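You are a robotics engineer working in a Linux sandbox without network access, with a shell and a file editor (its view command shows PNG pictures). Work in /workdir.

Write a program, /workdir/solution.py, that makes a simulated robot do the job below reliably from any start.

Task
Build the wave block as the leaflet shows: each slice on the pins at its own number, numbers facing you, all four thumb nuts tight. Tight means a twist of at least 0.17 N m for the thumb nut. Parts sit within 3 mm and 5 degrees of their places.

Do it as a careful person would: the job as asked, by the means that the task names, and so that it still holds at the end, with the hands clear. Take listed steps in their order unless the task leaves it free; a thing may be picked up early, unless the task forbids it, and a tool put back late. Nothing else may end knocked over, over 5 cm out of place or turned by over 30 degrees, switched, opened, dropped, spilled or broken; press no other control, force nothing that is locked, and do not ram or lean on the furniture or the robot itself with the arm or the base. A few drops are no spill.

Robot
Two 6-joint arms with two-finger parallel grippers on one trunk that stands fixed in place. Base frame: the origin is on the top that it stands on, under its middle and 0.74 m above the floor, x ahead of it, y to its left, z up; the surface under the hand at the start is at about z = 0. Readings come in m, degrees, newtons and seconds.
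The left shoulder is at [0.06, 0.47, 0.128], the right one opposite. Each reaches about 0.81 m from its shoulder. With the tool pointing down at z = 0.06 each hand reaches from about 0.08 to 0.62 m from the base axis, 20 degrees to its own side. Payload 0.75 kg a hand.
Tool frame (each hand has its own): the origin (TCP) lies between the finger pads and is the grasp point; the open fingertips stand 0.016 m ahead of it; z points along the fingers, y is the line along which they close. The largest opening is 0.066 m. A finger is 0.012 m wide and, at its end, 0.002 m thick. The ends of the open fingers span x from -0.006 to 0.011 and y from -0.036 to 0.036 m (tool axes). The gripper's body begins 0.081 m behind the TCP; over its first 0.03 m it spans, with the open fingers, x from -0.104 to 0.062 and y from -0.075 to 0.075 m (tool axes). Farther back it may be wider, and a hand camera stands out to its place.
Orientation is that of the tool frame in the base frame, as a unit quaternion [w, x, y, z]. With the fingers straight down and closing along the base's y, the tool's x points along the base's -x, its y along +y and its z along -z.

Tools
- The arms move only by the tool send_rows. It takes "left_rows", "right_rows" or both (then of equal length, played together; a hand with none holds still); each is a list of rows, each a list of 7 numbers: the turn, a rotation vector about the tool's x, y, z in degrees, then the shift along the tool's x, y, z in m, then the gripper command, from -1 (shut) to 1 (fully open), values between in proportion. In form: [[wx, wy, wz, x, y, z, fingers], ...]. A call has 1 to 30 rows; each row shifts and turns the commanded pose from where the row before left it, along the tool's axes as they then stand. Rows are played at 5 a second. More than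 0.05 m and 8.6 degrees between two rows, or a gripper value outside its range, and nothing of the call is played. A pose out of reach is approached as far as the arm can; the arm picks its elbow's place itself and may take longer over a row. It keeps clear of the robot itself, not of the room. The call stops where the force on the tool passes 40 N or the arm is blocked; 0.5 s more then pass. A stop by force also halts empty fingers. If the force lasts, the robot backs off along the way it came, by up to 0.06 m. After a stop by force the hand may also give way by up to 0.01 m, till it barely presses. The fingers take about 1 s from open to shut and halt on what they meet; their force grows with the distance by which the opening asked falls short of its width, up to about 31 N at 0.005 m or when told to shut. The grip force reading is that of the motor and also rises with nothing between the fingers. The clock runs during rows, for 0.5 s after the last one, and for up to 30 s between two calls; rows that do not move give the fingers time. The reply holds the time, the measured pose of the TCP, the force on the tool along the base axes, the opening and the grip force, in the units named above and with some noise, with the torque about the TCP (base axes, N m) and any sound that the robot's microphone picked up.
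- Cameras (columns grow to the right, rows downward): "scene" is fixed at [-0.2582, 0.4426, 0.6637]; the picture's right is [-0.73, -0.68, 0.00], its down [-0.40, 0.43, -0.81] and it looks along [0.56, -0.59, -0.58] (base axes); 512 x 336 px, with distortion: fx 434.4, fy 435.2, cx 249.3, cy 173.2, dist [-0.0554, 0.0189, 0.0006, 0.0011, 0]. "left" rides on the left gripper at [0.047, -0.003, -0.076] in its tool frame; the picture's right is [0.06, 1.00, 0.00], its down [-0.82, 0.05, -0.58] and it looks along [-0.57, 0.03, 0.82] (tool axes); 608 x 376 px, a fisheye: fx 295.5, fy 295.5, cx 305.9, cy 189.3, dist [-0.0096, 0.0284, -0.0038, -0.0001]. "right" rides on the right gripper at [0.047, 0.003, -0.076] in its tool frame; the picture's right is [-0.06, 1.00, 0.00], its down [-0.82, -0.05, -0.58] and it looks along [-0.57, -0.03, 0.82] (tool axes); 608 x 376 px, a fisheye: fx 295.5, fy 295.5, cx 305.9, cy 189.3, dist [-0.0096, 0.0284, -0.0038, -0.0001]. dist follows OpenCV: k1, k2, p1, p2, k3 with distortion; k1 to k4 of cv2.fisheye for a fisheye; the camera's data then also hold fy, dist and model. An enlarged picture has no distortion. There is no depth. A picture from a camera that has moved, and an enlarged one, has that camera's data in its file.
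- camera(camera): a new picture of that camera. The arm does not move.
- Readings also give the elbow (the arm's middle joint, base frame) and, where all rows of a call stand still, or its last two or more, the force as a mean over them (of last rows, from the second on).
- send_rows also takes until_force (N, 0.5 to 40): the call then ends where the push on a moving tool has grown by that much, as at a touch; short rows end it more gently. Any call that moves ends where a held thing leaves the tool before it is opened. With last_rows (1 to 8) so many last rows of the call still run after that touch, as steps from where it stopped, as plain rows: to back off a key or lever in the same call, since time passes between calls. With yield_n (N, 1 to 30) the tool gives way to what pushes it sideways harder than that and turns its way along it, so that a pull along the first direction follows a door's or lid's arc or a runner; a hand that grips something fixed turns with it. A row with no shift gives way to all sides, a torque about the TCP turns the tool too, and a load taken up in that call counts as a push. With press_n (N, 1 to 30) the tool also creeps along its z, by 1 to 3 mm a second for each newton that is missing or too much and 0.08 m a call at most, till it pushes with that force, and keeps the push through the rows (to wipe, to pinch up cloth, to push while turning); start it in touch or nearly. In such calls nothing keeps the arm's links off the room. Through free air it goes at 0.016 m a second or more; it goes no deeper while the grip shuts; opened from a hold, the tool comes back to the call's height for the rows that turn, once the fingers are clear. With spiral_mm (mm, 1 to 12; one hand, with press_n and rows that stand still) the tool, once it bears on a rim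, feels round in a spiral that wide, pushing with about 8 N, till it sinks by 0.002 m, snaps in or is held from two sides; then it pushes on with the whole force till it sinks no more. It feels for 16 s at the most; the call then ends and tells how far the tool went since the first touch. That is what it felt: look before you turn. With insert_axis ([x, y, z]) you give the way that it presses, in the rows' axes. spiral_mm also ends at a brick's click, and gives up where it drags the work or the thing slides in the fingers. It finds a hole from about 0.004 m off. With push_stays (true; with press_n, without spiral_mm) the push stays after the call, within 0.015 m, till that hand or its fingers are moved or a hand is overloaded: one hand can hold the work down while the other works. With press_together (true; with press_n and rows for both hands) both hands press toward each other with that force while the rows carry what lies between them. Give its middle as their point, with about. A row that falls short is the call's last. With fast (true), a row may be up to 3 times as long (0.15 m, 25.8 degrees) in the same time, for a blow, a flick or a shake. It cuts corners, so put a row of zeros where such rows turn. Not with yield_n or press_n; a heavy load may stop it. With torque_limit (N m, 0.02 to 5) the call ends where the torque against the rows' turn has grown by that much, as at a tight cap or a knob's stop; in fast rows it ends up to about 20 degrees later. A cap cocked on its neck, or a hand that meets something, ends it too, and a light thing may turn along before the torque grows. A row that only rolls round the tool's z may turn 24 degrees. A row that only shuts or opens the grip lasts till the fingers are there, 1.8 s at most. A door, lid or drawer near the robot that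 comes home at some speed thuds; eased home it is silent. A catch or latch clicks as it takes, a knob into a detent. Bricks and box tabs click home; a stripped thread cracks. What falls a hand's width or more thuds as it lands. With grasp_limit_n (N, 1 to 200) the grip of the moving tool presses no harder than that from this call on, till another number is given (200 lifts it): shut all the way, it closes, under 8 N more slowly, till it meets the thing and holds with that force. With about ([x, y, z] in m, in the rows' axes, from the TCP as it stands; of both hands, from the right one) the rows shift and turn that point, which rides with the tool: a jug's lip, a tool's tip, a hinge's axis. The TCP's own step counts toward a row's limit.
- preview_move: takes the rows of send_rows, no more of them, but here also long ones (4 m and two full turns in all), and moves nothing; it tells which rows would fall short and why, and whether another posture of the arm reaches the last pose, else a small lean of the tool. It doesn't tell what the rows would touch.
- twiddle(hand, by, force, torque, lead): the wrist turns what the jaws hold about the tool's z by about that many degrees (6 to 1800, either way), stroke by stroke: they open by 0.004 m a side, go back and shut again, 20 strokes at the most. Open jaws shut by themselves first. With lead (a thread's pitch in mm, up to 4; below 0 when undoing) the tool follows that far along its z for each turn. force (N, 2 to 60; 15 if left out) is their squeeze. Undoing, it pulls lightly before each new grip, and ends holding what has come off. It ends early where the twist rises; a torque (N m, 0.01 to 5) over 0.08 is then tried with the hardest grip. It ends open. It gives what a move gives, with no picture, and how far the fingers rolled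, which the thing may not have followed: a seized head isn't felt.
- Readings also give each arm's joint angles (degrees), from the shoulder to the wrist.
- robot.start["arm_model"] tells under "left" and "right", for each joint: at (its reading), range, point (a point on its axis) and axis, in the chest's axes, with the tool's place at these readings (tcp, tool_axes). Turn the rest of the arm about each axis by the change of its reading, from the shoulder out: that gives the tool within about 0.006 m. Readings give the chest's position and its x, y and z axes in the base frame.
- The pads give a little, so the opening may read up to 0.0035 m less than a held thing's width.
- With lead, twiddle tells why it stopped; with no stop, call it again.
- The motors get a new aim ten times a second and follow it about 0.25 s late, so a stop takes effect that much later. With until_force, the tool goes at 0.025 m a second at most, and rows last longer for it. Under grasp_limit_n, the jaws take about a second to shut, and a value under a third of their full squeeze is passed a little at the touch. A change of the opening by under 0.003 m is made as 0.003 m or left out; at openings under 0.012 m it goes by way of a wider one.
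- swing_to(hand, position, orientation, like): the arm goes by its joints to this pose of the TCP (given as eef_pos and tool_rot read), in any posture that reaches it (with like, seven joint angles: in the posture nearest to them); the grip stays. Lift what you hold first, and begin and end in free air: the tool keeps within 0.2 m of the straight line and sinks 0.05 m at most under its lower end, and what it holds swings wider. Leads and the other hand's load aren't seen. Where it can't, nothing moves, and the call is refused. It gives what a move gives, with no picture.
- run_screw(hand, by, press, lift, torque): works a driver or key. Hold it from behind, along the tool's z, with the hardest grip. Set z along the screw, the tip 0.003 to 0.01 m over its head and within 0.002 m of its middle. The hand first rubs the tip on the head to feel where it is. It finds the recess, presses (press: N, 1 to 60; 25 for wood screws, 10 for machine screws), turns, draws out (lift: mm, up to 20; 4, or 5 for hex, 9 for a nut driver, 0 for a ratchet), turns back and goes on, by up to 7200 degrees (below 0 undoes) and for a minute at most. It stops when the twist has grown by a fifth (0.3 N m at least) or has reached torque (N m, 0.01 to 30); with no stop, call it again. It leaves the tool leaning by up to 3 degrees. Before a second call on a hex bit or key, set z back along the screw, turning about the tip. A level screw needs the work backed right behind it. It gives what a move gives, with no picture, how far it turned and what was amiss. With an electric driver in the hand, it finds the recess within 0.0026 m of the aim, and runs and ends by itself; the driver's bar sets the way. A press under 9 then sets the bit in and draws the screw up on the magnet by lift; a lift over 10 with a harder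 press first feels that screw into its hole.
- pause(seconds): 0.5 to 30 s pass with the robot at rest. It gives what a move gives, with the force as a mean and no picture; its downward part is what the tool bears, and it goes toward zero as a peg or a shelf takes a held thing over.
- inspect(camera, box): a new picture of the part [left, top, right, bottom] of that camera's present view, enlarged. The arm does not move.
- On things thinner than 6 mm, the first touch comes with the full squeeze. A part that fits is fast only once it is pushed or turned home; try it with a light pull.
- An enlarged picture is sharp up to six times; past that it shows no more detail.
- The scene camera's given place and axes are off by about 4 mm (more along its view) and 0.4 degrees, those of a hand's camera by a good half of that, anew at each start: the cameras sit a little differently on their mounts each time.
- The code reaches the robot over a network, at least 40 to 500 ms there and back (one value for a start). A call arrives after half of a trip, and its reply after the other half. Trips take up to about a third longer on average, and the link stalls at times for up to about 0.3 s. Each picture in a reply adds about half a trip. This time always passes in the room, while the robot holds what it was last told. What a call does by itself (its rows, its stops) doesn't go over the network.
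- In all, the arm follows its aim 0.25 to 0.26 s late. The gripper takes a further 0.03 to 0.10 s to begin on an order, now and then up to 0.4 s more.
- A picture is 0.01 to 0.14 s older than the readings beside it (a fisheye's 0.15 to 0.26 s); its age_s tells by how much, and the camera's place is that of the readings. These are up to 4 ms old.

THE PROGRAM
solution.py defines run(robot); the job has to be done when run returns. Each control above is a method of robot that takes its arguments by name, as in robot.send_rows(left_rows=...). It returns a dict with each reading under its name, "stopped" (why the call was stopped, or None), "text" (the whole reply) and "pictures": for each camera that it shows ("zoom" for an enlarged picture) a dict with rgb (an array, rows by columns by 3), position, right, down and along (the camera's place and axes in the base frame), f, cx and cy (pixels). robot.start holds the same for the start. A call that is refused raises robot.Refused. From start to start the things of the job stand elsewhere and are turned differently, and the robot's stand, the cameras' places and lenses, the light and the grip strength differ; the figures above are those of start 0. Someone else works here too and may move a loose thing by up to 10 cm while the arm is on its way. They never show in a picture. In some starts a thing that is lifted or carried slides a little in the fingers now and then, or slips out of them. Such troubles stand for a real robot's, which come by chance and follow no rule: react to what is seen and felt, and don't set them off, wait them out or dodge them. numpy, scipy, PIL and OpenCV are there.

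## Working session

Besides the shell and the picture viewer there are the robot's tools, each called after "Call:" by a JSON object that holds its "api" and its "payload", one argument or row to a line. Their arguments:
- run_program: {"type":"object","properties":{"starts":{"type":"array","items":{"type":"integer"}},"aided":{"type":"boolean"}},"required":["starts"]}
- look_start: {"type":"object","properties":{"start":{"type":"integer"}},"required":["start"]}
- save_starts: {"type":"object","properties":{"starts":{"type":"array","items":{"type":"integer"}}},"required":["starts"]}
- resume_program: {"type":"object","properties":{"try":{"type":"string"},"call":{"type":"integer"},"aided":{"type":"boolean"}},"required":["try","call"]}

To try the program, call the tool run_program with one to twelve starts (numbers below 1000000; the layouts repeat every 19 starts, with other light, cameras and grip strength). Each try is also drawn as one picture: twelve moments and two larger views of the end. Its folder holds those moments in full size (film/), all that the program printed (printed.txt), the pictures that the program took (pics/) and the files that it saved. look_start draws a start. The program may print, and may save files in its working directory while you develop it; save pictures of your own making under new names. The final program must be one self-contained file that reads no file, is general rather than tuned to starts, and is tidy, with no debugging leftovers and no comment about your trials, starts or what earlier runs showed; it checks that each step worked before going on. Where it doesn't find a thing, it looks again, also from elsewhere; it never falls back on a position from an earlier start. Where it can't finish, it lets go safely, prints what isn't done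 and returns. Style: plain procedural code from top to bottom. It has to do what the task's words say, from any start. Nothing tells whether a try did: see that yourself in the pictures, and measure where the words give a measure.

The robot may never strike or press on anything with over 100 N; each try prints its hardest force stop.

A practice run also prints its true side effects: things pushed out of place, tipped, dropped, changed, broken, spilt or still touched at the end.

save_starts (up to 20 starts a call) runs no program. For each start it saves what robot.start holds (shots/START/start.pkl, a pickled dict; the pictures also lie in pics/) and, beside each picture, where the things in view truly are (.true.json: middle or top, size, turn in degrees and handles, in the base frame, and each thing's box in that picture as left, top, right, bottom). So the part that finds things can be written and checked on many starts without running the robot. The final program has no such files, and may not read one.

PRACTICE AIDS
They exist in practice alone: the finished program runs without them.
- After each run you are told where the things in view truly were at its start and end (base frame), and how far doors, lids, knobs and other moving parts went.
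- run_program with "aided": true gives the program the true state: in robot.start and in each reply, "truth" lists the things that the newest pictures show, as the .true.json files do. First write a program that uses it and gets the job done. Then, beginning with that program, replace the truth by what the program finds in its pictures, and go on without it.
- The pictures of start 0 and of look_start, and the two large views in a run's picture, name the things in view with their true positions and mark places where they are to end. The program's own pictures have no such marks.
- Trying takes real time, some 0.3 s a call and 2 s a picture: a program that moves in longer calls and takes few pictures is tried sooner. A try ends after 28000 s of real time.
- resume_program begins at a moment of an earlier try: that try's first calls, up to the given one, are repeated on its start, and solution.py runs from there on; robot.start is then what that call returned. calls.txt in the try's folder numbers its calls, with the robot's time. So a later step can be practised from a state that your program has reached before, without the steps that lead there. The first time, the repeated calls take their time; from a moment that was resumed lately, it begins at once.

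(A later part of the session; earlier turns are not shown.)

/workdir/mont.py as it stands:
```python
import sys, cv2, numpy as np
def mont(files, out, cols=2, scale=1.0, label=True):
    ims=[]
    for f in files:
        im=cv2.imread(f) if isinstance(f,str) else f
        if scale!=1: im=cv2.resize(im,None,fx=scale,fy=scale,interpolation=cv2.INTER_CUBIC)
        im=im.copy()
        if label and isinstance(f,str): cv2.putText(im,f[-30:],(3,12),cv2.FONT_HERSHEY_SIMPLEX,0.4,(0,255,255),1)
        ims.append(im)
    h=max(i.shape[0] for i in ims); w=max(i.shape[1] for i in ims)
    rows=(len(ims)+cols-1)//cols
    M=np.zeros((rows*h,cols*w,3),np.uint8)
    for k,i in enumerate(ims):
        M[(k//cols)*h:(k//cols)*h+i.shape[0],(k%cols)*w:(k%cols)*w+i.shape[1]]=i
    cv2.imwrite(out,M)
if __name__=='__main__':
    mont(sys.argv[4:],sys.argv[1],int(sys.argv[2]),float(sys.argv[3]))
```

```bash
cd /workdir; cat src/20_shapes.py src/30_fit.py
```

```text
# ---------------------------------------------------------------- shapes of the parts

def empty_shape():
    return {"points": np.zeros((0, 3)), "tangents": np.zeros((0, 3)), "solids": [], "rounds": []}


def add_line(shape, start, end, gap=0.003):
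    start, end = np.array(start, float), np.array(end, float)
    length = np.linalg.norm(end - start)
    count = int(np.clip(round(length / gap), 3, 36))
    share = (0.0012 + (length - 0.0024) * (np.arange(count) + 0.5) / count) / length
    shape["points"] = np.vstack([shape["points"], start + share[:, None] * (end - start)])
    shape["tangents"] = np.vstack([shape["tangents"], np.tile((end - start) / length, (count, 1))])


def add_loop(shape, corners):
    for index, corner in enumerate(corners):
        add_line(shape, corner, corners[index - 1])


def circle(x, y, z, radius, count):
    angles = np.arange(count) * 2 * np.pi / count
    return np.stack([x + radius * np.cos(angles), y + radius * np.sin(angles), np.full(count, z)], 1)


def add_ring(shape, x, y, z, radius, count=14):
    shape["points"] = np.vstack([shape["points"], circle(x, y, z, radius, count)])
    shape["tangents"] = np.vstack([shape["tangents"], np.cross([0, 0, 1], circle(0, 0, 0, 1, count))])


def solid_of(corners):
    """A convex body as its corners and its faces' planes."""
    corners = np.array(corners, float)
    return {"corners": corners, "planes": np.unique(np.round(ConvexHull(corners).equations, 7), axis=0)}


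def rectangle(x0, x1, y0, y1, z):
    return [(x0, y0, z), (x1, y0, z), (x1, y1, z), (x0, y1, z)]


def box(x0, x1, y0, y1, z0, z1):
    return solid_of(rectangle(x0, x1, y0, y1, z0) + rectangle(x0, x1, y0, y1, z1))


def add_block(shape, half_x, half_y, height):
    low, high = (rectangle(-half_x, half_x, -half_y, half_y, z) for z in (0, height))
    add_loop(shape, low)
    add_loop(shape, high)
    for below, above in zip(low, high):
        add_line(shape, below, above)
    shape["solids"].append(solid_of(low + high))


def add_round(shape, x, y, profile):
    """A turned body on an upright axis; profile lists (radius, height) from the bottom up."""
    shape["rounds"].append((x, y, np.array(profile)))
    shape["solids"].append(solid_of(np.vstack([circle(x, y, z, r, 10) for r, z in profile])))


def slice_shape(number):
    """Origin under the middle; x points to the next higher number, the numbered end is at -y."""
    shape = empty_shape()
    x, foot, body = SLICE_HALF_THICKNESS, SLICE_HALF_FOOT, SLICE_HALF_BODY
    tops = {-1: WAVE[number - 1], 1: WAVE[number]}
    add_loop(shape, rectangle(-x, x, -foot, foot, 0))
    for end in (-1, 1):
        add_loop(shape, rectangle(-x, x, end * body, end * foot, FOOT_HEIGHT))
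        add_ring(shape, 0, end * ROW_HALF_SPACING, FOOT_HEIGHT, SLICE_HOLE_RADIUS)
        for side in (-1, 1):
            add_line(shape, (side * x, end * foot, 0), (side * x, end * foot, FOOT_HEIGHT))
            add_line(shape, (side * x, end * body, FOOT_HEIGHT), (side * x, end * body, tops[side]))
    top = [(side * x, end * body, tops[side]) for side, end in ((-1, -1), (1, -1), (1, 1), (-1, 1))]
    add_loop(shape, top)
    shape["solids"] = [box(-x, x, -foot, foot, 0, FOOT_HEIGHT), solid_of(rectangle(-x, x, -body, body, 0) + top)]
    return shape


def drilled_shape(half_x, half_y, hole_y):
    """A spacer or a bar: origin under the middle, the two holes along y."""
    shape = empty_shape()
    add_block(shape, half_x, half_y, FOOT_HEIGHT)
    for end in (-1, 1):
        add_ring(shape, 0, end * hole_y, FOOT_HEIGHT, STUD_HOLE_RADIUS)
    return shape


def pin_x(number):
    return (number - 6.5) * PIN_PITCH


def plate_shape():
    """Origin on the table under the pins' middle, with the axes of a slice that sits on it."""
    shape = empty_shape()
    outline = rectangle(-PLATE_HALF_LENGTH, PLATE_HALF_LENGTH, PLATE_FRONT, PLATE_BACK, PLATE_HEIGHT)
    add_loop(shape, outline)
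    add_loop(shape, rectangle(-STRIP_HALF_LENGTH, STRIP_HALF_LENGTH, STRIP_FRONT, STRIP_BACK, PLATE_HEIGHT))
    shape["solids"].append(box(-PLATE_HALF_LENGTH, PLATE_HALF_LENGTH, PLATE_FRONT, PLATE_BACK, 0, PLATE_HEIGHT))
    for y in (-ROW_HALF_SPACING, ROW_HALF_SPACING):
        for number in range(1, 13):
            add_round(shape, pin_x(number), y, [(r, PLATE_HEIGHT + z) for r, z in PIN_PROFILE])
        for x in (-STUD_X, STUD_X):
            add_round(shape, x, y, [(r, PLATE_HEIGHT + z) for r, z in STUD_PROFILE])
    return shape


def nut_shape():
    shape = empty_shape()
    add_ring(shape, 0, 0, NUT_HEIGHT, NUT_HOLE_RADIUS, 20)
    add_ring(shape, 0, 0, NUT_HEIGHT, NUT_FACE_RADIUS, 32)
    add_round(shape, 0, 0, [(NUT_RADIUS, NUT_COLLAR), (NUT_RADIUS, NUT_HEIGHT - 0.001)])
    shape["solids"].append(solid_of(np.vstack([circle(0, 0, z, 0.008, 8) for z in (0, NUT_COLLAR)])))
    return shape


def finger_solids(gap):
    solids = []
    for side in (-1, 1):
        rings = [rectangle(x0, x1, side * (gap / 2 + y0), side * (gap / 2 + y1), z)
                 for x0, x1, y0, y1, z in FINGER_SECTIONS]
        solids += [solid_of(sum(rings[:3], [])), solid_of(sum(rings[2:], []))]
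    return solids


def finger_shape(gap):
    """The fingers' edges that stand out in the hand's own camera."""
    shape = empty_shape()
    for side in (-1, 1):
        near_tip, far_tip, near_root, far_root = (FINGER_EDGES + [0, gap / 2, 0]) * [1, side, 1]
        add_line(shape, near_tip, far_tip, 0.001)
        add_line(shape, near_tip, near_root, 0.002)
        add_line(shape, far_tip, far_root, 0.003)
    return shape


def outline_points(shape, eye):
    """Points and tangents of a shape's edges and of its round bodies' rims as seen from eye."""
    points, tangents = [shape["points"]], [shape["tangents"]]
    for x, y, profile in shape["rounds"]:
        sight = unit(np.array([x, y, profile[:, 1].mean()]) - eye)
        across = unit(np.cross(sight, [1e-4, 0, 1]))
        count = 10 if profile[:, 0].max() < 0.005 else 24
        flat = circle(0, 0, 0, 1, count * 2)[1::2]
        outward = flat[:, :1] * across + flat[:, 1:2] * np.cross(sight, across)
        level = np.linalg.norm(outward[:, :2], axis=1)
        rim = profile[np.argmax(level[:, None] * profile[:, 0] + outward[:, 2:] * profile[:, 1], axis=1)]
        points.append(np.column_stack([(x, y) + unit(outward[:, :2]) * rim[:, :1], rim[:, 1]]))
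        tangents.append(np.cross(sight, outward))
        if abs(sight[2]) < 0.99:
            (radius, low), (_, high) = profile[:2]
            heights = np.linspace(low, high, max(4, int((high - low) / 0.003) + 2))[1:-1]
            for side in (-1, 1):
                points.append(np.array([x, y, 0]) + side * radius * across + heights[:, None] * [0, 0, 1])
                tangents.append(np.tile([0.0, 0.0, 1.0], (len(heights), 1)))
    return np.vstack(points), np.vstack(tangents)


def hidden(points, eye, bodies, swell=0.0):
    """Which points are covered by the bodies, a list of (solids, pose), grown by swell."""
    covered = np.zeros(len(points), bool)
    for solids, pose in bodies:
        back = inverse(pose)
        start, origin = carry(back, points), carry(back, eye)
        way = origin - start
        length = np.einsum("ij,ij->i", way, way)
        for solid in solids:
            middle = solid["corners"].mean(0)
            reach = np.linalg.norm(solid["corners"] - middle, axis=1).max() + 2 * max(swell, 0)
            share = np.clip(np.einsum("ij,ij->i", middle - start, way) / length, 0, 1)
            near = np.nonzero(np.linalg.norm(start + share[:, None] * way - middle, axis=1) < reach)[0]
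            if len(near) == 0:
                continue
            height = start[near] @ solid["planes"][:, :3].T + solid["planes"][:, 3] - swell
            rate = way[near] @ solid["planes"][:, :3].T
            crossing = -height / np.where(np.abs(rate) < 1e-12, 1e-12, rate)
            enter = np.where(rate <= -1e-12, crossing, 0).max(1)
            leave = np.where(rate > -1e-12, crossing, 1).min(1)
            covered[near] |= np.maximum(enter, 0) < np.minimum(leave, 1)
    return covered


# ---------------------------------------------------------------- fitting shapes to pictures

def make_view(picture, pose):
    lens = {key: picture[key] for key in ("f", "fy", "cx", "cy", "dist", "model") if key in picture}
    image = cv2.GaussianBlur(np.asarray(picture["rgb"], np.float32), (0, 0), 0.7)
    rows, columns = np.indices(image.shape[:2])
    clear = np.zeros(image.shape[:2], np.uint8)
    clear[3:-3, 3:-3] = 1
    if lens.get("model") == "fisheye":
        clear[np.hypot(columns - lens["cx"], rows - lens["cy"]) > 1.0 * lens["f"]] = 0
    return {"lens": lens, "image": image, "clear": clear, "pose": pose}


def visible_edges(view, shape, pose, blockers):
    """The shape's edge points that the view can see: own-frame points, pixels and pixel normals."""
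    eye = view["pose"][:3, 3]
    points, tangents = outline_points(shape, carry(inverse(pose), eye))
    placed = carry(pose, points)
    pixels = pixels_of(view, placed)
    keep = sample(view["clear"], pixels, True) > 0
    keep[keep] = ~hidden(placed[keep], eye, [(shape["solids"], pose)], -0.00015)
    keep[keep] = ~hidden(placed[keep], eye, blockers, -0.00015)
    points, pixels = points[keep], pixels[keep]
    along = pixels_of(view, carry(pose, points + tangents[keep] * 1e-4)) - pixels
    span = np.linalg.norm(along, axis=1) * np.linalg.norm(placed[keep] - eye, axis=1) / view["lens"]["f"]
    keep = span > 0.15e-4
    return points[keep], pixels[keep], unit(along[keep]) @ np.array([[0.0, 1.0], [-1.0, 0.0]])


def edge_profiles(view, pixels, normals, reach):
    """Offsets along the normals and the contrast of an edge at each of them."""
    offsets = np.arange(-math.ceil(reach * 2) - 2, math.ceil(reach * 2) + 3) * 0.5
    line = pixels[:, None] + offsets[:, None] * normals[:, None]
    aside = (normals @ np.array([[0.0, 1.0], [-1.0, 0.0]]))[:, None]
    colours = sum(sample(view["image"], line + shift * aside) for shift in (-0.8, 0.8)) / 2
    change = np.linalg.norm(colours[:, 2:] - colours[:, :-2], axis=2)
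    return offsets[1:-1], change, colours[:, 1:-1].mean(2)


def find_edges(view, pixels, normals, reach):
    """For each pixel, the offset to the likeliest edge within reach, and how clear it is (0 to 1)."""
    offsets, change, brightness = edge_profiles(view, pixels, normals, reach)
    inner = change[:, 1:-1]
    peak = (inner >= change[:, :-2]) & (inner > change[:, 2:])
    clarity = np.clip((inner - 1.5) / (0.07 * brightness[:, 1:-1] + 2.5), 0, None)
    clarity = peak * clarity / (1 + clarity)
    best = np.argmax(clarity ** 2 * np.exp(-(offsets[1:-1] / reach) ** 2), axis=1)
    index = np.arange(len(pixels))
    before, top, after = change[index, best], change[index, best + 1], change[index, best + 2]
    fine = np.clip((after - before) / (2 * (2 * top - before - after) + 1e-9), -0.5, 0.5)
    return offsets[best + 1] + 0.5 * fine, clarity[index, best]


def edge_slopes(view, points, normals, pose):
    """How the edge points move along their normals for a small step of the pose in its own frame."""
    placed = carry(pose, points)
    pixels = pixels_of(view, placed)
    slopes = np.stack([np.sum((pixels_of(view, placed + 1e-5 * pose[:3, axis]) - pixels) * normals, 1)
                       for axis in range(3)], 1) / 1e-5
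    return np.hstack([slopes, np.cross(points, slopes)])


def fit_pose(views, shape, guess, sigma, blockers=(), reaches=(6, 4, 2.5, 1.5, 1.5), start=None):
    """Fit a shape's edges to the views, with sigma as the doubt about the guess in its own frame.

    Returns the pose, the share of edge points that met an edge, their count and the fit's weight.
    """
    pose = guess if start is None else start
    weight, support, count = np.zeros((6, 6)), 0.0, 0
    for reach in reaches:
        slopes, offsets, clarity = [], [], []
        for view in views:
            points, pixels, normals = visible_edges(view, shape, pose, blockers)
            scale = view["lens"]["f"] / 300
            offset, clear = find_edges(view, pixels, normals, reach * scale ** 0.8)
            slopes.append(edge_slopes(view, points, normals, pose) / scale ** 0.5)
            offsets.append(offset / scale ** 0.5)
            clarity.append(clear)
        slopes, offsets, clarity = np.vstack(slopes), np.concatenate(offsets), np.concatenate(clarity)
        count = len(offsets)
        if count < 8:
            return {"pose": pose, "support": 0.0, "count": count, "weight": np.zeros((6, 6))}
        drift, step = step_of(inverse(guess) @ pose), np.zeros(6)
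        for width in np.array([0.8, 0.5, 0.35, 0.3]) * reach:
            trust = clarity ** 2 / (1 + ((offsets - slopes @ step) / width) ** 2) ** 2 / (0.35 * reach) ** 2
            weight = slopes.T @ (slopes * trust[:, None])
            step = np.linalg.solve(weight + np.diag(sigma ** -2.0), slopes.T @ (trust * offsets) - drift / sigma ** 2)
        pose = pose @ pose_of(step)
        support = float(np.mean(np.minimum(clarity * 2, 1) * np.exp(-((offsets - slopes @ step) / 0.9) ** 2)))
    return {"pose": pose, "support": support, "count": count, "weight": weight}
```

```bash
cd /workdir; cat base0.py geo1.py dev0.py cal1.py cal4.py
```

```text
import numpy as np, time, pickle
from scipy.spatial.transform import Rotation as Rot
LOG=[]
def quat_R(q): return Rot.from_quat([q[1],q[2],q[3],q[0]]).as_matrix()
def R_quat(R):
    q=Rot.from_matrix(R).as_quat(); return [float(q[3]),float(q[0]),float(q[1]),float(q[2])]
DOWN=np.diag([-1.,1,-1])
def rz(a): return Rot.from_euler('z',a,degrees=True).as_matrix()
def ry(a): return Rot.from_euler('y',a,degrees=True).as_matrix()
def rx(a): return Rot.from_euler('x',a,degrees=True).as_matrix()
S={}
def call(robot,name,**k):
    r=getattr(robot,name)(**k)
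    if 't' in r: S['last']=r
    e={a:b for a,b in r.items() if a not in('pictures','text')}
    e['call']=name; e['args']=k; e['text']=r['text'][-400:]
    e['pictures']={c:{a:b for a,b in p.items() if a!='rgb'} for c,p in r['pictures'].items()}
    e['state']={a:b for a,b in S['last'].items() if a not in('pictures','text','truth','arm_model')}
    e['real']=time.time(); LOG.append(e)
    return r
def pose(h):
    r=S['last']; return np.array(r[h+'_eef_pos']),quat_R(r[h+'_tool_rot'])
def rows_to(p0,R0,p,R,g,step=0.03,turn=8.0):
    rv=Rot.from_matrix(R0.T@R).as_rotvec()
    n=int(max(1,np.ceil(np.linalg.norm(p-p0)/step),np.ceil(np.degrees(np.linalg.norm(rv))/turn)))
    rows=[]
    for i in range(n):
        Ri=R0@Rot.from_rotvec(rv*i/n).as_matrix()
        rows.append([*map(float,np.degrees(rv/n)),*map(float,Ri.T@(p-p0)/n),float(g)])
    return rows
def move(robot,h,p,R,g=1,step=0.03,still=0,**k):
    p0,R0=pose(h)
    rows=rows_to(p0,R0,np.array(p,float),R,g,step)+[[0,0,0,0,0,0,g]]*still
    while rows:
        r=call(robot,'send_rows',**{h+'_rows':rows[:30]},**k); rows=rows[30:]
        if r['stopped']: print('stopped',r['stopped']); break
    p1,R1=pose(h)
    print(h,'err',np.round((p1-p)*1000,1),np.round(np.degrees(Rot.from_matrix(R1@R.T).as_rotvec()),2),r[h+'_joint angles'],r[h+'_wrist_force'])
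    return r
def dump(robot):
    pickle.dump({'log':LOG,'start':{a:b for a,b in robot.start.items() if a!='pictures'}},open('log.pkl','wb'))
SH={'right':np.array([0.06,-0.47,0.128]),'left':np.array([0.06,0.47,0.128])}
SG={'right':np.array([1,1,1,1,1,1.]),'left':np.array([-1,1,1,-1,1,-1.])}
def fk(h,q):
    q=np.array(q)*SG[h]
    R=rz(q[0])@ry(q[1]); p=SH[h]+R@[0.06,0,0.3]; R=R@ry(q[2]); p=p+R@[0,0,0.3]
    R=R@rz(q[3])@ry(q[4])@rz(q[5]); return p+R@[0,0,0.2],R
def ik(h,p,R):
    w=p-R[:,2]*0.2-SH[h]; q1=np.degrees(np.arctan2(w[1],w[0])); r=np.hypot(w[0],w[1]); d=np.hypot(r,w[2])
    a=np.hypot(.06,.3); b=.3; off=np.degrees(np.arctan2(.06,.3))
    if d>a+b-1e-3: return None
    e=180-np.degrees(np.arccos((a*a+b*b-d*d)/(2*a*b)))
    q2=np.degrees(np.arctan2(r,w[2]))-np.degrees(np.arccos((a*a+d*d-b*b)/(2*a*d)))-off; q3=e+off
    M=(rz(q1)@ry(q2+q3)).T@R
    q4,q5,q6=Rot.from_matrix(M).as_euler('ZYZ',degrees=True)
    q=np.array([q1,q2,q3,q4,q5,q6])
    if abs(q6)>172 or q5>124 or q2>68 or abs(q4)>100 or q3>170: return None
    return q*SG[h]
CMD={}
def go(robot,h,p,R,g=1,step=0.04,still=0,**k):
    if h not in CMD: CMD[h]=pose(h)
    p0,R0=CMD[h]
    rows=rows_to(p0,R0,np.array(p,float),R,g,step)+[[0,0,0,0,0,0,g]]*still
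    while rows:
        r=call(robot,'send_rows',**{h+'_rows':rows[:30]},**k); rows=rows[30:]
        LOG[-1]['cmd']=(np.array(p,float),R)
        if r['stopped']: print('stopped',r['stopped']); break
    CMD[h]=(np.array(p,float),R)
    return r
def path(robot,h,poses,g=1,**k):
    if h not in CMD: CMD[h]=pose(h)
    p0,R0=CMD[h]; rows=[]
    for p,R in poses:
        rows+=rows_to(p0,R0,np.array(p,float),R,g,0.05,8.5); p0,R0=np.array(p,float),R
    r=call(robot,'send_rows',**{h+'_rows':rows},**k); CMD[h]=(p0,R0); LOG[-1]['cmd']=(p0,R0)
    return r
def goj(robot,h,p,R,g=1):
    if h not in CMD: CMD[h]=pose(h)
    q0=ik(h,*CMD[h]); q1=ik(h,np.array(p,float),R)
    n=int(max(1,np.ceil(np.abs(q1-q0).max()/4.5)))
    P=[fk(h,q0+(q1-q0)*(i+1)/n) for i in range(n)]
    while P:
        path(robot,h,P[:14],g); P=P[14:]
def zoom_at(robot,h,X,size):
    p,R=pose(h); pic=robot.start['pictures'][h]
    p0=np.array(robot.start[h+'_eef_pos']); R0=quat_R(robot.start[h+'_tool_rot'])
    Rc=R@R0.T@np.array([pic['right'],pic['down'],pic['along']]).T; tc=p+R@R0.T@(pic['position']-p0)
    v=(X-tc)@Rc; r=np.hypot(v[0],v[1]); th=np.arctan2(r,v[2]); u=np.array([pic['cx'],pic['cy']])+pic['f']*th*v[:2]/r
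    s=size/np.linalg.norm(v)*pic['f']
    b=[int(max(0,u[0]-s)),int(max(0,u[1]-s)),int(min(608,u[0]+s)),int(min(376,u[1]+s))]
    call(robot,'inspect',camera=h,box=b); LOG[-1]['target']=X
import dev0, pickle, sys
for f in ['00_head','05_constants','10_geometry','20_shapes','30_fit']: exec(open(f'src/{f}.py').read())
np.set_printoptions(precision=2,suppress=True,linewidth=200)
def view_of(p):
    R,t=dev0.campose(p); v=make_view(p,frame(t,R)); v['p']=p; return v
def draw(v,items,scale=1):
    im=cv2.resize(np.ascontiguousarray(v['p']['rgb'][...,::-1]),None,fx=scale,fy=scale,interpolation=cv2.INTER_CUBIC)
    for shape,pose in items:
        for u in visible_edges(v,shape,pose,[])[1]: cv2.circle(im,tuple(int(round(a*16)) for a in (u+0.5)*scale-0.5),12,(0,255,0),-1,cv2.LINE_AA,4)
    return im
def coarse(v,shape,pose,rng=0.02,n=15,zs=(0,)):
    pts,px,nr=visible_edges(v,shape,pose,[])
    g=cv2.GaussianBlur(np.log(v['image']+15),(0,0),2.5); gx=cv2.Sobel(g,cv2.CV_32F,1,0); gy=cv2.Sobel(g,cv2.CV_32F,0,1)
    best=[]
    for dx in np.linspace(-rng,rng,n):
      for dy in np.linspace(-rng,rng,n):
        for dz in zs:
          for a in (-4,0,4):
            T=frame((dx,dy,dz))@pose@upright(0,0,0,a); u=pixels_of(v,carry(T,pts))
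            s=np.linalg.norm(sample(gx,u)*nr[:,:1]+sample(gy,u)*nr[:,1:],axis=1)
            best.append((np.mean(np.sqrt(s)),T))
    best.sort(key=lambda b:-b[0]); return [b[1] for b in best[:4]]
def adjust(obs,build,x0,reaches=(3,2,1.5,1.5),fixed=()):
    """obs: list of dict(v,pose,key); build(x,key)->shape. Joint Gauss-Newton on shape numbers and poses."""
    x=np.array(x0,float)
    for reach in reaches:
        H=np.eye(len(x))*1e4; g=np.zeros(len(x)); cache={}; rr=[]
        for i in fixed: H[i,i]=1e16
        for o in obs:
            k=o['key']
            if k not in cache: cache[k]=[build(x,k)]+[build(x+1e-6*np.eye(len(x))[i],k) for i in range(len(x))]
            S=cache[k]; v=o['v']
            f=fit_pose([v],S[0],o['pose'],o.get('sigma',spread(10,3)),reaches=(reach,reach)); o['pose']=T=f['pose']; o['support']=f['support']
            if f['support']<o.get('min',0.45): continue
            eye=carry(inverse(T),v['pose'][:3,3]); allp=outline_points(S[0],eye)[0]
            pts,px,nr=visible_edges(v,S[0],T,[]); idx=cKDTree(allp).query(pts)[1]
            sc=v['lens']['f']/300
            off,cl=find_edges(v,px,nr,reach*sc**0.8); A=edge_slopes(v,pts,nr,T)
            B=[]
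            for s in S[1:]:
                q=outline_points(s,eye)[0]
                B.append(np.einsum('ij,ij->i',A[:,:3],(q[idx]-pts)/1e-6) if len(q)==len(allp) else np.zeros(len(pts)))
            B=np.array(B).T; B[np.abs(B)>1e5]=0
            w=cl**2/(1+(off/(0.5*reach*sc**.5))**2)**2
            Haa=A.T@(A*w[:,None])+np.diag(o.get('sigma',spread(10,3))**-2); Hab=A.T@(B*w[:,None]); K=np.linalg.solve(Haa,Hab)
            H+=B.T@(B*w[:,None])-Hab.T@K; g+=B.T@(w*off)-K.T@(A.T@(w*off)); rr.append(np.median(np.abs(off)))
        x=x+np.linalg.solve(H,g); print(len(rr),'med',round(np.median(rr),2),x*1000)
    return x
import numpy as np, cv2, json, pickle, glob
from scipy.spatial.transform import Rotation as Rot
from scipy.optimize import least_squares
def quat_R(q): return Rot.from_quat([q[1],q[2],q[3],q[0]]).as_matrix()
def orth(M):
    u,s,vt=np.linalg.svd(M); return u@vt
def campose(p): return orth(np.array([p['right'],p['down'],p['along']]).T), np.array(p['position'])
def proj(p,X):
    x,y,z=X[...,0],X[...,1],X[...,2]
    if p.get('model')=='fisheye':
        r=np.hypot(x,y)+1e-12; th=np.arctan2(r,z); k=p['dist']; t2=th*th
        d=th*(1+t2*(k[0]+t2*(k[1]+t2*(k[2]+t2*k[3]))))/r
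        return np.stack([p['f']*x*d+p['cx'],p['fy']*y*d+p['cy']],-1)
    a,b=x/z,y/z
    if p.get('model')=='radial':
        k1,k2,p1,p2,k3=p['dist']; r2=a*a+b*b; g=1+r2*(k1+r2*(k2+r2*k3))
        a,b=a*g+2*p1*a*b+p2*(r2+2*a*a),b*g+p1*(r2+2*b*b)+2*p2*a*b
    return np.stack([p['f']*a+p['cx'],p.get('fy',p['f'])*b+p['cy']],-1)
def rays(p,uv):
    uv=np.asarray(uv,float)
    a=(uv[...,0]-p['cx'])/p['f']; b=(uv[...,1]-p['cy'])/p.get('fy',p['f'])
    if p.get('model')=='fisheye':
        d=np.hypot(a,b)+1e-12; th=d.copy(); k=p['dist']
        for _ in range(8):
            t2=th*th; th=d/(1+t2*(k[0]+t2*(k[1]+t2*(k[2]+t2*k[3]))))
        s=np.sin(th)/d; return np.stack([a*s,b*s,np.cos(th)],-1)
    v=np.stack([a,b,np.ones_like(a)],-1); return v/np.linalg.norm(v,axis=-1,keepdims=True)
def load(run):
    L=pickle.load(open(run+'/log.pkl','rb'))
    files=sorted(f for f in glob.glob(run+'/pics/*.png') if '/000_' not in f)
    out=[];i=0
    for e in L['log']:
        for c,p in e['pictures'].items():
            p=dict(p); p['rgb']=cv2.imread(files[i])[...,::-1]; p['file']=files[i]; i+=1
            p['cam']=e['args'].get('camera'); p['state']=e['state']; p['truth']=e.get('truth'); p['args']=e['args']
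            out.append(p)
    return L,out
def blobs(p):
    g=cv2.cvtColor(np.ascontiguousarray(p['rgb']),cv2.COLOR_RGB2GRAY).astype(np.float32)
    bg=cv2.morphologyEx(g,cv2.MORPH_CLOSE,cv2.getStructuringElement(cv2.MORPH_ELLIPSE,(19,19)))
    d=1-g/np.maximum(bg,1)
    n,lab,st,cen=cv2.connectedComponentsWithStats((d>0.5).astype(np.uint8))
    out=[]
    for i in range(1,n):
        if 10<st[i,4]<300:
            m=lab==i
            if d[m].max()>0.72 and bg[m].mean()>80: out.append(cen[i])
    return np.array(out)
from dev0 import *
from scipy.spatial import cKDTree
import sys
def pins(pitch=0.0186,half=0.030,z=0.013):
    return np.array([[sx*half,(5.5-i)*pitch,z] for sx in(-1,1) for i in range(12)])
res={}
for run in ['runs/003_start2','runs/003_start7','runs/003_start10']:
    L,P=load(run)
    plate=None; res[run]=[]
    for p in P:
        R,t=campose(p); B=blobs(p)
        if len(B)<6: continue
        d=rays(p,B)@R.T; G=t+d*((0.013-t[2])/d[:,2])[:,None]
        ok=(d[:,2]<-0.2); G=G[ok]; B=B[ok]
        T=cKDTree(B)
        cands=[]
        for i in range(len(G)):
            for j in range(len(G)):
                v=G[j]-G[i]
                if 0.05<np.linalg.norm(v)<0.075 and v[0]>0.045:
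                    a=np.arctan2(v[1],v[0]); Rp=Rot.from_rotvec([0,0,a]).as_matrix()
                    for k in range(12):
                        c=(G[i]+G[j])/2-Rp@np.array([0,(5.5-k)*0.0186,0.013])
                        if plate is not None and np.linalg.norm(c[:2]-plate)>0.035: continue
                        X=pins()@Rp.T+c
                        dd,ii=T.query(proj(p,(X-t)@R))
                        cands.append((np.sum(np.exp(-dd**2/50)),Rp,c))
        cands.sort(key=lambda c:-c[0]); best=None
        for s,Rp,c in cands[:12]:
            R0=Rp.T@R; t0=Rp.T@(t-c); x=np.zeros(6)
            for thr in (8,5,3,2):
                f=lambda x,X:proj(p,(X-t0-x[3:])@(Rot.from_rotvec(x[:3]).as_matrix()@R0))
                dd,ii=T.query(f(x,pins())); m=dd<thr
                if m.sum()<6: break
                x=least_squares(lambda x:np.r_[(f(x,pins()[m])-B[ii[m]]).ravel(),x[:3]*2],x,loss='soft_l1').x
            else:
                sc=m.sum()-np.mean(dd[m])
                if best is None or sc>best[0]: best=(sc,m,B[ii[m]],Rot.from_rotvec(x[:3]).as_matrix()@R0,t0+x[3:],np.sqrt(np.mean(dd[m]**2)),c)
        if best is None: continue
        if plate is None: plate=best[6][:2]
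        sc,m,uv,Rc,tc,rms,c=best
        Rp=R@Rc.T
        # implied plate origin, using level plate
        yaw=np.arctan2(Rp[1,0],Rp[0,0]); Rz=Rot.from_rotvec([0,0,yaw]).as_matrix()
        print(p['file'][-14:],m.sum(),round(rms,2),'rot',np.round(np.degrees(Rot.from_matrix(Rp).as_rotvec()),1),'org',np.round((t-Rz@tc)*1000,1),'tcp',np.round((np.array(p['state'][p['cam']+'_eef_pos'])-Rz@(tc+Rc@R.T@(np.array(p['state'][p['cam']+'_eef_pos'])-t)))*1000,1),np.round(p['state'][p['cam']+'_joint angles']).astype(int))
        res[run].append(dict(p=p,m=m,uv=uv,R=Rc,t=tc))
pickle.dump(res,open('cal1.pkl','wb'))
exec(open('geo1.py').read())
import base0
D=[o for o in pickle.load(open('cal3.pkl','rb')) if o['f']['support']>0.6]
def chain(h,q):
    q=np.array(q)*base0.SG[h]; R=turn('z',q[0])@turn('y',q[1]); s=base0.SH[h]; e=s+R@[0.06,0,0.3]; R=R@turn('y',q[2]); w=e+R@[0,0,0.3]
    R4=R; R=R@turn('z',q[3]); R5=R; R=R@turn('y',q[4])@turn('z',q[5]); t=w+R@[0,0,0.2]
    a2=turn('z',q[0])[:,1]; g=np.array([0,0,-1.]); c=w+0.08*R[:,2]
    mom=lambda ax,o,pts:sum(m*np.cross(p-o,g)@ax for m,p in pts)
    L=[(0.6,(s+e)/2),(0.5,e),(0.6,(e+w)/2),(0.9,c)]
    tau=np.array([0,mom(a2,s,L),mom(a2,e,L[2:]),mom(R4[:,2],w,L[3:]),mom(R5[:,1],w,L[3:]),0])*base0.SG[h]
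    return frame(t,R),tau
for o in D: o['q']=base0.ik(o['h'],o['read'][:3,3],o['read'][:3,:3]); o['tau']=chain(o['h'],o['q'])[1]
print('dq',np.mean([o['q']-np.delete(o['st'][o['h']+'_joint angles'],2) for o in D],0),np.std([o['q']-np.delete(o['st'][o['h']+'_joint angles'],2) for o in D],0))
for run in sorted(set(o['run'] for o in D)):
  for mode in (0,1):
    O=[o for o in D if o['run']==run]
    mount={h:[o for o in O if o['h']==h][0]['fingers'] for h in HANDS}
    def resid(x,raw=False):
        P=upright(x[0],x[1],x[3]/1000,x[2]); out=[]
        for o in O:
            a=x[4:22] if o['h']=='right' else x[22:40]
            T=chain(o['h'],o['q']+a[:6]+a[6:12]*o['tau'])[0]@pose_of(a[12:18]*spread(1,1))@inverse(mount[o['h']])
            if raw: out.append(step_of(inverse(T@mount[o['h']])@P@inverse(o['plate'])@mount[o['h']])/spread(1,1)); continue
            e=step_of(inverse(T@o['plate'])@P); C=np.linalg.inv(o['f']['weight']*0.2)+np.diag(spread(0.4,0.1)**2)
            out.append(np.linalg.solve(np.linalg.cholesky(C),e))
        if raw: return np.array(out)
        sg=np.r_[[2]*6,[5 if mode else 1e-3]*6,[2]*3,[0.4]*3]
        return np.concatenate(out+[x[4:22]/sg,x[22:40]/sg,[x[3]/(0.1 if mode else 10)]])
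    x0=np.zeros(40); P=O[0]['cam']@O[0]['plate']; x0[:3]=P[0,3],P[1,3],yaw_of(P)
    r=least_squares(resid,x0,x_scale=np.r_[0.001,0.001,np.ones(38)],loss='soft_l1'); x=r.x
    print(run,mode,len(O),'cost',round(r.cost,1),x[:4]*[1000,1000,1,1],'rms',resid(x,True).std(0)); print(' R',x[4:22]); print(' L',x[22:])
  if run.endswith('2'): print(resid(x,True))
```

View /workdir/start0/pics/000_scene.png

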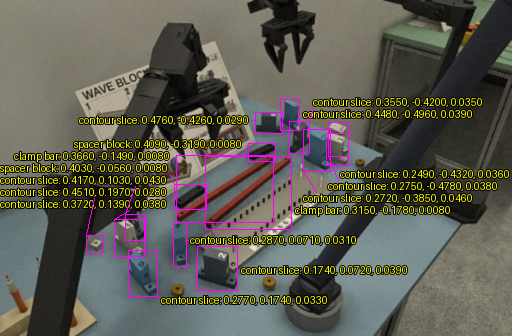

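```bash
cd /workdir; ls -lt v | head -50; ls runs; cat cal3.py; cat solution.py | tail -60
```

```text
total 6224
-rw-r--r-- 1 agent agent  833176 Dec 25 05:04 a.png
-rw-r--r-- 1 agent agent  303649 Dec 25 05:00 b.png
-rw-r--r-- 1 agent agent 1902221 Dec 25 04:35 d.png
-rw-r--r-- 1 agent agent 3324869 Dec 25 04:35 c.png
002_start2
003_start10
003_start2
003_start7
004_start11
004_start7
004_start8
005_start2
exec(open('geo1.py').read())
from mont import mont
def paint(view,solids,pose,mask,value,grow):
    for s in solids:
        c=s['corners']; pts=(c[:,None,None]+(c[None,:,None]-c[:,None,None])*np.linspace(0,1,4)[:,None]).reshape(-1,3)
        hull=cv2.convexHull(np.round(pixels_of(view,carry(pose,pts))).clip(-3000,3000).astype(np.int32))
        cv2.fillConvexPoly(mask,hull,value); cv2.polylines(mask,[hull],True,value,grow)
res=pickle.load(open('cal1.pkl','rb')); S=plate_shape(); out=[]; ims=[]
for run,V in res.items():
    for w in V:
        p=w['p']; h=p['cam']; st=p['state']; v=view_of(p); T=frame(st[h+'_eef_pos'],dev0.quat_R(st[h+'_tool_rot'])); gap=st[h+'_finger_gap']
        ff=fit_pose([v],finger_shape(gap),T,spread(1.7,0.25),reaches=(12,8,5,3,2,1.5))
        paint(v,finger_solids(gap),ff['pose'],v['clear'],0,3)
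        C=frame(w['t']*30.5/30+[0,0,0.0068],w['R']); P0=v['pose']@inverse(C)@upright(0,0,0,-90)
        f=max((fit_pose([v],S,P0@frame((k*0.019,0,0)),spread(10,3),reaches=(4,3,2,1.5)) for k in (-2,-1,0,1,2)),key=lambda f:f['support'])
        out.append(dict(run=run,h=h,st=st,read=T,cam=v['pose'],fingers=inverse(v['pose'])@ff['pose'],plate=inverse(v['pose'])@f['pose'],f=f,file=p['file']))
        if len(ims)<3 : im=draw(v,[(S,f['pose'])]); im[v['clear']==0,2]+=60; ims.append(im)
    print(np.array([o['f']['support'] for o in out if o['run']==run]))
pickle.dump(out,open('cal3.pkl','wb')); mont(ims,'v/a.png',3)
    while rows:
        r=call(robot,'send_rows',**{h+'_rows':rows[:30]},**k); rows=rows[30:]
        LOG[-1]['cmd']=(np.array(p,float),R)
        if r['stopped']: print('stopped',r['stopped']); break
    CMD[h]=(np.array(p,float),R)
    return r
def path(robot,h,poses,g=1,**k):
    if h not in CMD: CMD[h]=pose(h)
    p0,R0=CMD[h]; rows=[]
    for p,R in poses:
        rows+=rows_to(p0,R0,np.array(p,float),R,g,0.05,8.5); p0,R0=np.array(p,float),R
    r=call(robot,'send_rows',**{h+'_rows':rows},**k); CMD[h]=(p0,R0); LOG[-1]['cmd']=(p0,R0)
    return r
def goj(robot,h,p,R,g=1):
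    if h not in CMD: CMD[h]=pose(h)
    q0=ik(h,*CMD[h]); q1=ik(h,np.array(p,float),R)
    n=int(max(1,np.ceil(np.abs(q1-q0).max()/4.5)))
    P=[fk(h,q0+(q1-q0)*(i+1)/n) for i in range(n)]
    while P:
        path(robot,h,P[:14],g); P=P[14:]
def zoom_at(robot,h,X,size):
    p,R=pose(h); pic=robot.start['pictures'][h]
    p0=np.array(robot.start[h+'_eef_pos']); R0=quat_R(robot.start[h+'_tool_rot'])
    Rc=R@R0.T@np.array([pic['right'],pic['down'],pic['along']]).T; tc=p+R@R0.T@(pic['position']-p0)
    v=(X-tc)@Rc; r=np.hypot(v[0],v[1]); th=np.arctan2(r,v[2]); u=np.array([pic['cx'],pic['cy']])+pic['f']*th*v[:2]/r
    s=size/np.linalg.norm(v)*pic['f']
    b=[int(max(0,u[0]-s)),int(max(0,u[1]-s)),int(min(608,u[0]+s)),int(min(376,u[1]+s))]
    call(robot,'inspect',camera=h,box=b); LOG[-1]['target']=X
def scene_zoom(robot,X,size):
    pic=robot.start['pictures']['scene']; Rc=np.array([pic['right'],pic['down'],pic['along']]).T
    v=(X-pic['position'])@Rc; u=np.array([pic['cx'],pic['cy']])+pic['f']*v[:2]/v[2]; s=size/v[2]*pic['f']
    call(robot,'inspect',camera='scene',box=[int(max(0,u[0]-s)),int(max(0,u[1]-s)),int(min(512,u[0]+s)),int(min(336,u[1]+s))])
def run(robot):
    S['last']=robot.start; h='right'
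    try:
        def view(X,yaw,ang,dist,size,g=1):
            X=np.array(X); d=rz(yaw)@[1,0,0]; R=rz(yaw)@ry(15 if ang<10 else (0 if ang<45 else 40-ang))@DOWN
            p=X+dist*(np.array([0,0,np.cos(np.radians(ang))])-d*np.sin(np.radians(ang)))-R@[0.047,0,-0.076]
            if ik(h,p,R) is None: print('no',X,yaw); return
            goj(robot,h,p,R); go(robot,h,p,R); zoom_at(robot,h,X,size); LOG[-1]['target']=X
        for X,yaw,ang,dist in [([0.275,-0.02,0.01],90,5,0.2),([0.275,-0.02,0.01],90,40,0.2),([0.275,-0.04,0.01],0,40,0.2),([0.275,-0.26,0.01],0,40,0.2),([0.275,-0.26,0.01],0,5,0.18),([0.275,-0.15,0.01],0,58,0.22),([0.275,-0.06,0.01],90,60,0.24),([0.275,-0.15,0.01],0,5,0.16)]:
            view(X,yaw,ang,dist,0.06)
        call(robot,'camera',camera=h)
        for X,yaw,ang,dist in [([0.474,-0.258,0.01],0,15,0.18),([0.474,-0.258,0.01],0,45,0.18),([0.39,-0.27,0.01],0,15,0.16),([0.39,-0.27,0.01],90,42,0.2)]:
            view(X,yaw,ang,dist,0.05)
        pic=robot.start['pictures']['scene']; Rc=np.array([pic['right'],pic['down'],pic['along']]).T
        d=Rc@[(341-pic['cx'])/pic['f'],(174-pic['cy'])/pic['f'],1]; N=pic['position']+d*(0.008-pic['position'][2])/d[2]; print(N)
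        for yaw,ang,dist in [(90,15,0.15),(180,40,0.15),(180,62,0.2),(200,40,0.15)]: view(N,yaw,ang,dist,0.03)
        goj(robot,h,[0.3,-0.2,0.25],DOWN)
        X=np.array([0.25,-0.08,0.25]); v=X-pic['position']; v/=np.linalg.norm(v)
        z=np.array([0,0,-1.]); z=z-v*(z@v); z/=np.linalg.norm(z); z=-z if z[2]>0 else z
        for x in (v,np.cross(v,z),-v):
            R=np.array([x,np.cross(z,x),z]).T
            try: call(robot,'swing_to',hand=h,position=list(X+z*0.07),orientation=R_quat(R))
            except robot.Refused as e: print(e); continue
            for g in (1,0.33,-0.4):
                call(robot,'send_rows',right_rows=[[0,0,0,0,0,0,g]]); scene_zoom(robot,X,0.11)
        for g in (1,0.6,0.33,0,-0.4,-1):
            call(robot,'send_rows',right_rows=[[0,0,0,0,0,0,g]]); call(robot,'camera',camera=h)
    finally: dump(robot)
```

```bash
cd /workdir; ls runs/002_start2/pics runs/005_start2/pics; cat mont.py
```

```text
runs/002_start2/pics:
000_left.json
000_left.png
000_right.json
000_right.png
000_scene.json
000_scene.png
001_zoom.json
001_zoom.png
002_zoom.json
002_zoom.png
003_zoom.json
003_zoom.png
004_zoom.json
004_zoom.png
005_zoom.json
005_zoom.png
006_zoom.json
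006_zoom.png
009_right.json
009_right.png
010_zoom.json
010_zoom.png

runs/005_start2/pics:
000_left.json
000_left.png
000_right.json
000_right.png
000_scene.json
000_scene.png
003_zoom.json
003_zoom.png
007_zoom.json
007_zoom.png
012_zoom.json
012_zoom.png
015_zoom.json
015_zoom.png
019_zoom.json
019_zoom.png
023_zoom.json
023_zoom.png
029_zoom.json
029_zoom.png
034_zoom.json
034_zoom.png
035_right.json
035_right.png
039_zoom.json
039_zoom.png
042_zoom.json
042_zoom.png
046_zoom.json
046_zoom.png
051_zoom.json
051_zoom.png
054_zoom.json
054_zoom.png
059_zoom.json
059_zoom.png
062_zoom.json
062_zoom.png
066_zoom.json
066_zoom.png
075_zoom.json
075_zoom.png
077_zoom.json
077_zoom.png
079_zoom.json
079_zoom.png
083_zoom.json
083_zoom.png
085_zoom.json
085_zoom.png
087_zoom.json
087_zoom.png
091_zoom.json
091_zoom.png
093_zoom.json
093_zoom.png
095_zoom.json
095_zoom.png
098_right.json
098_right.png
100_right.json
100_right.png
102_right.json
102_right.png
104_right.json
104_right.png
106_right.json
106_right.png
109_right.json
109_right.png
import sys, cv2, numpy as np
def mont(files, out, cols=2, scale=1.0, label=True):
    ims=[]
    for f in files:
        im=cv2.imread(f) if isinstance(f,str) else f
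        if scale!=1: im=cv2.resize(im,None,fx=scale,fy=scale,interpolation=cv2.INTER_CUBIC)
        im=im.copy()
        if label and isinstance(f,str): cv2.putText(im,f[-30:],(3,12),cv2.FONT_HERSHEY_SIMPLEX,0.4,(0,255,255),1)
        ims.append(im)
    h=max(i.shape[0] for i in ims); w=max(i.shape[1] for i in ims)
    rows=(len(ims)+cols-1)//cols
    M=np.zeros((rows*h,cols*w,3),np.uint8)
    for k,i in enumerate(ims):
        M[(k//cols)*h:(k//cols)*h+i.shape[0],(k%cols)*w:(k%cols)*w+i.shape[1]]=i
    cv2.imwrite(out,M)
if __name__=='__main__':
    mont(sys.argv[4:],sys.argv[1],int(sys.argv[2]),float(sys.argv[3]))
```

```bash
cd /workdir; python3 mont.py v/a.png 3 1 runs/002_start2/pics/00[1-3]_zoom.png runs/005_start2/pics/{007,042,059}_zoom.png; python3 mont.py v/b.png 3 1 runs/005_start2/pics/{035_right,075_zoom,083_zoom,091_zoom,102_right,066_zoom}.png
```

```text
(no output)
```

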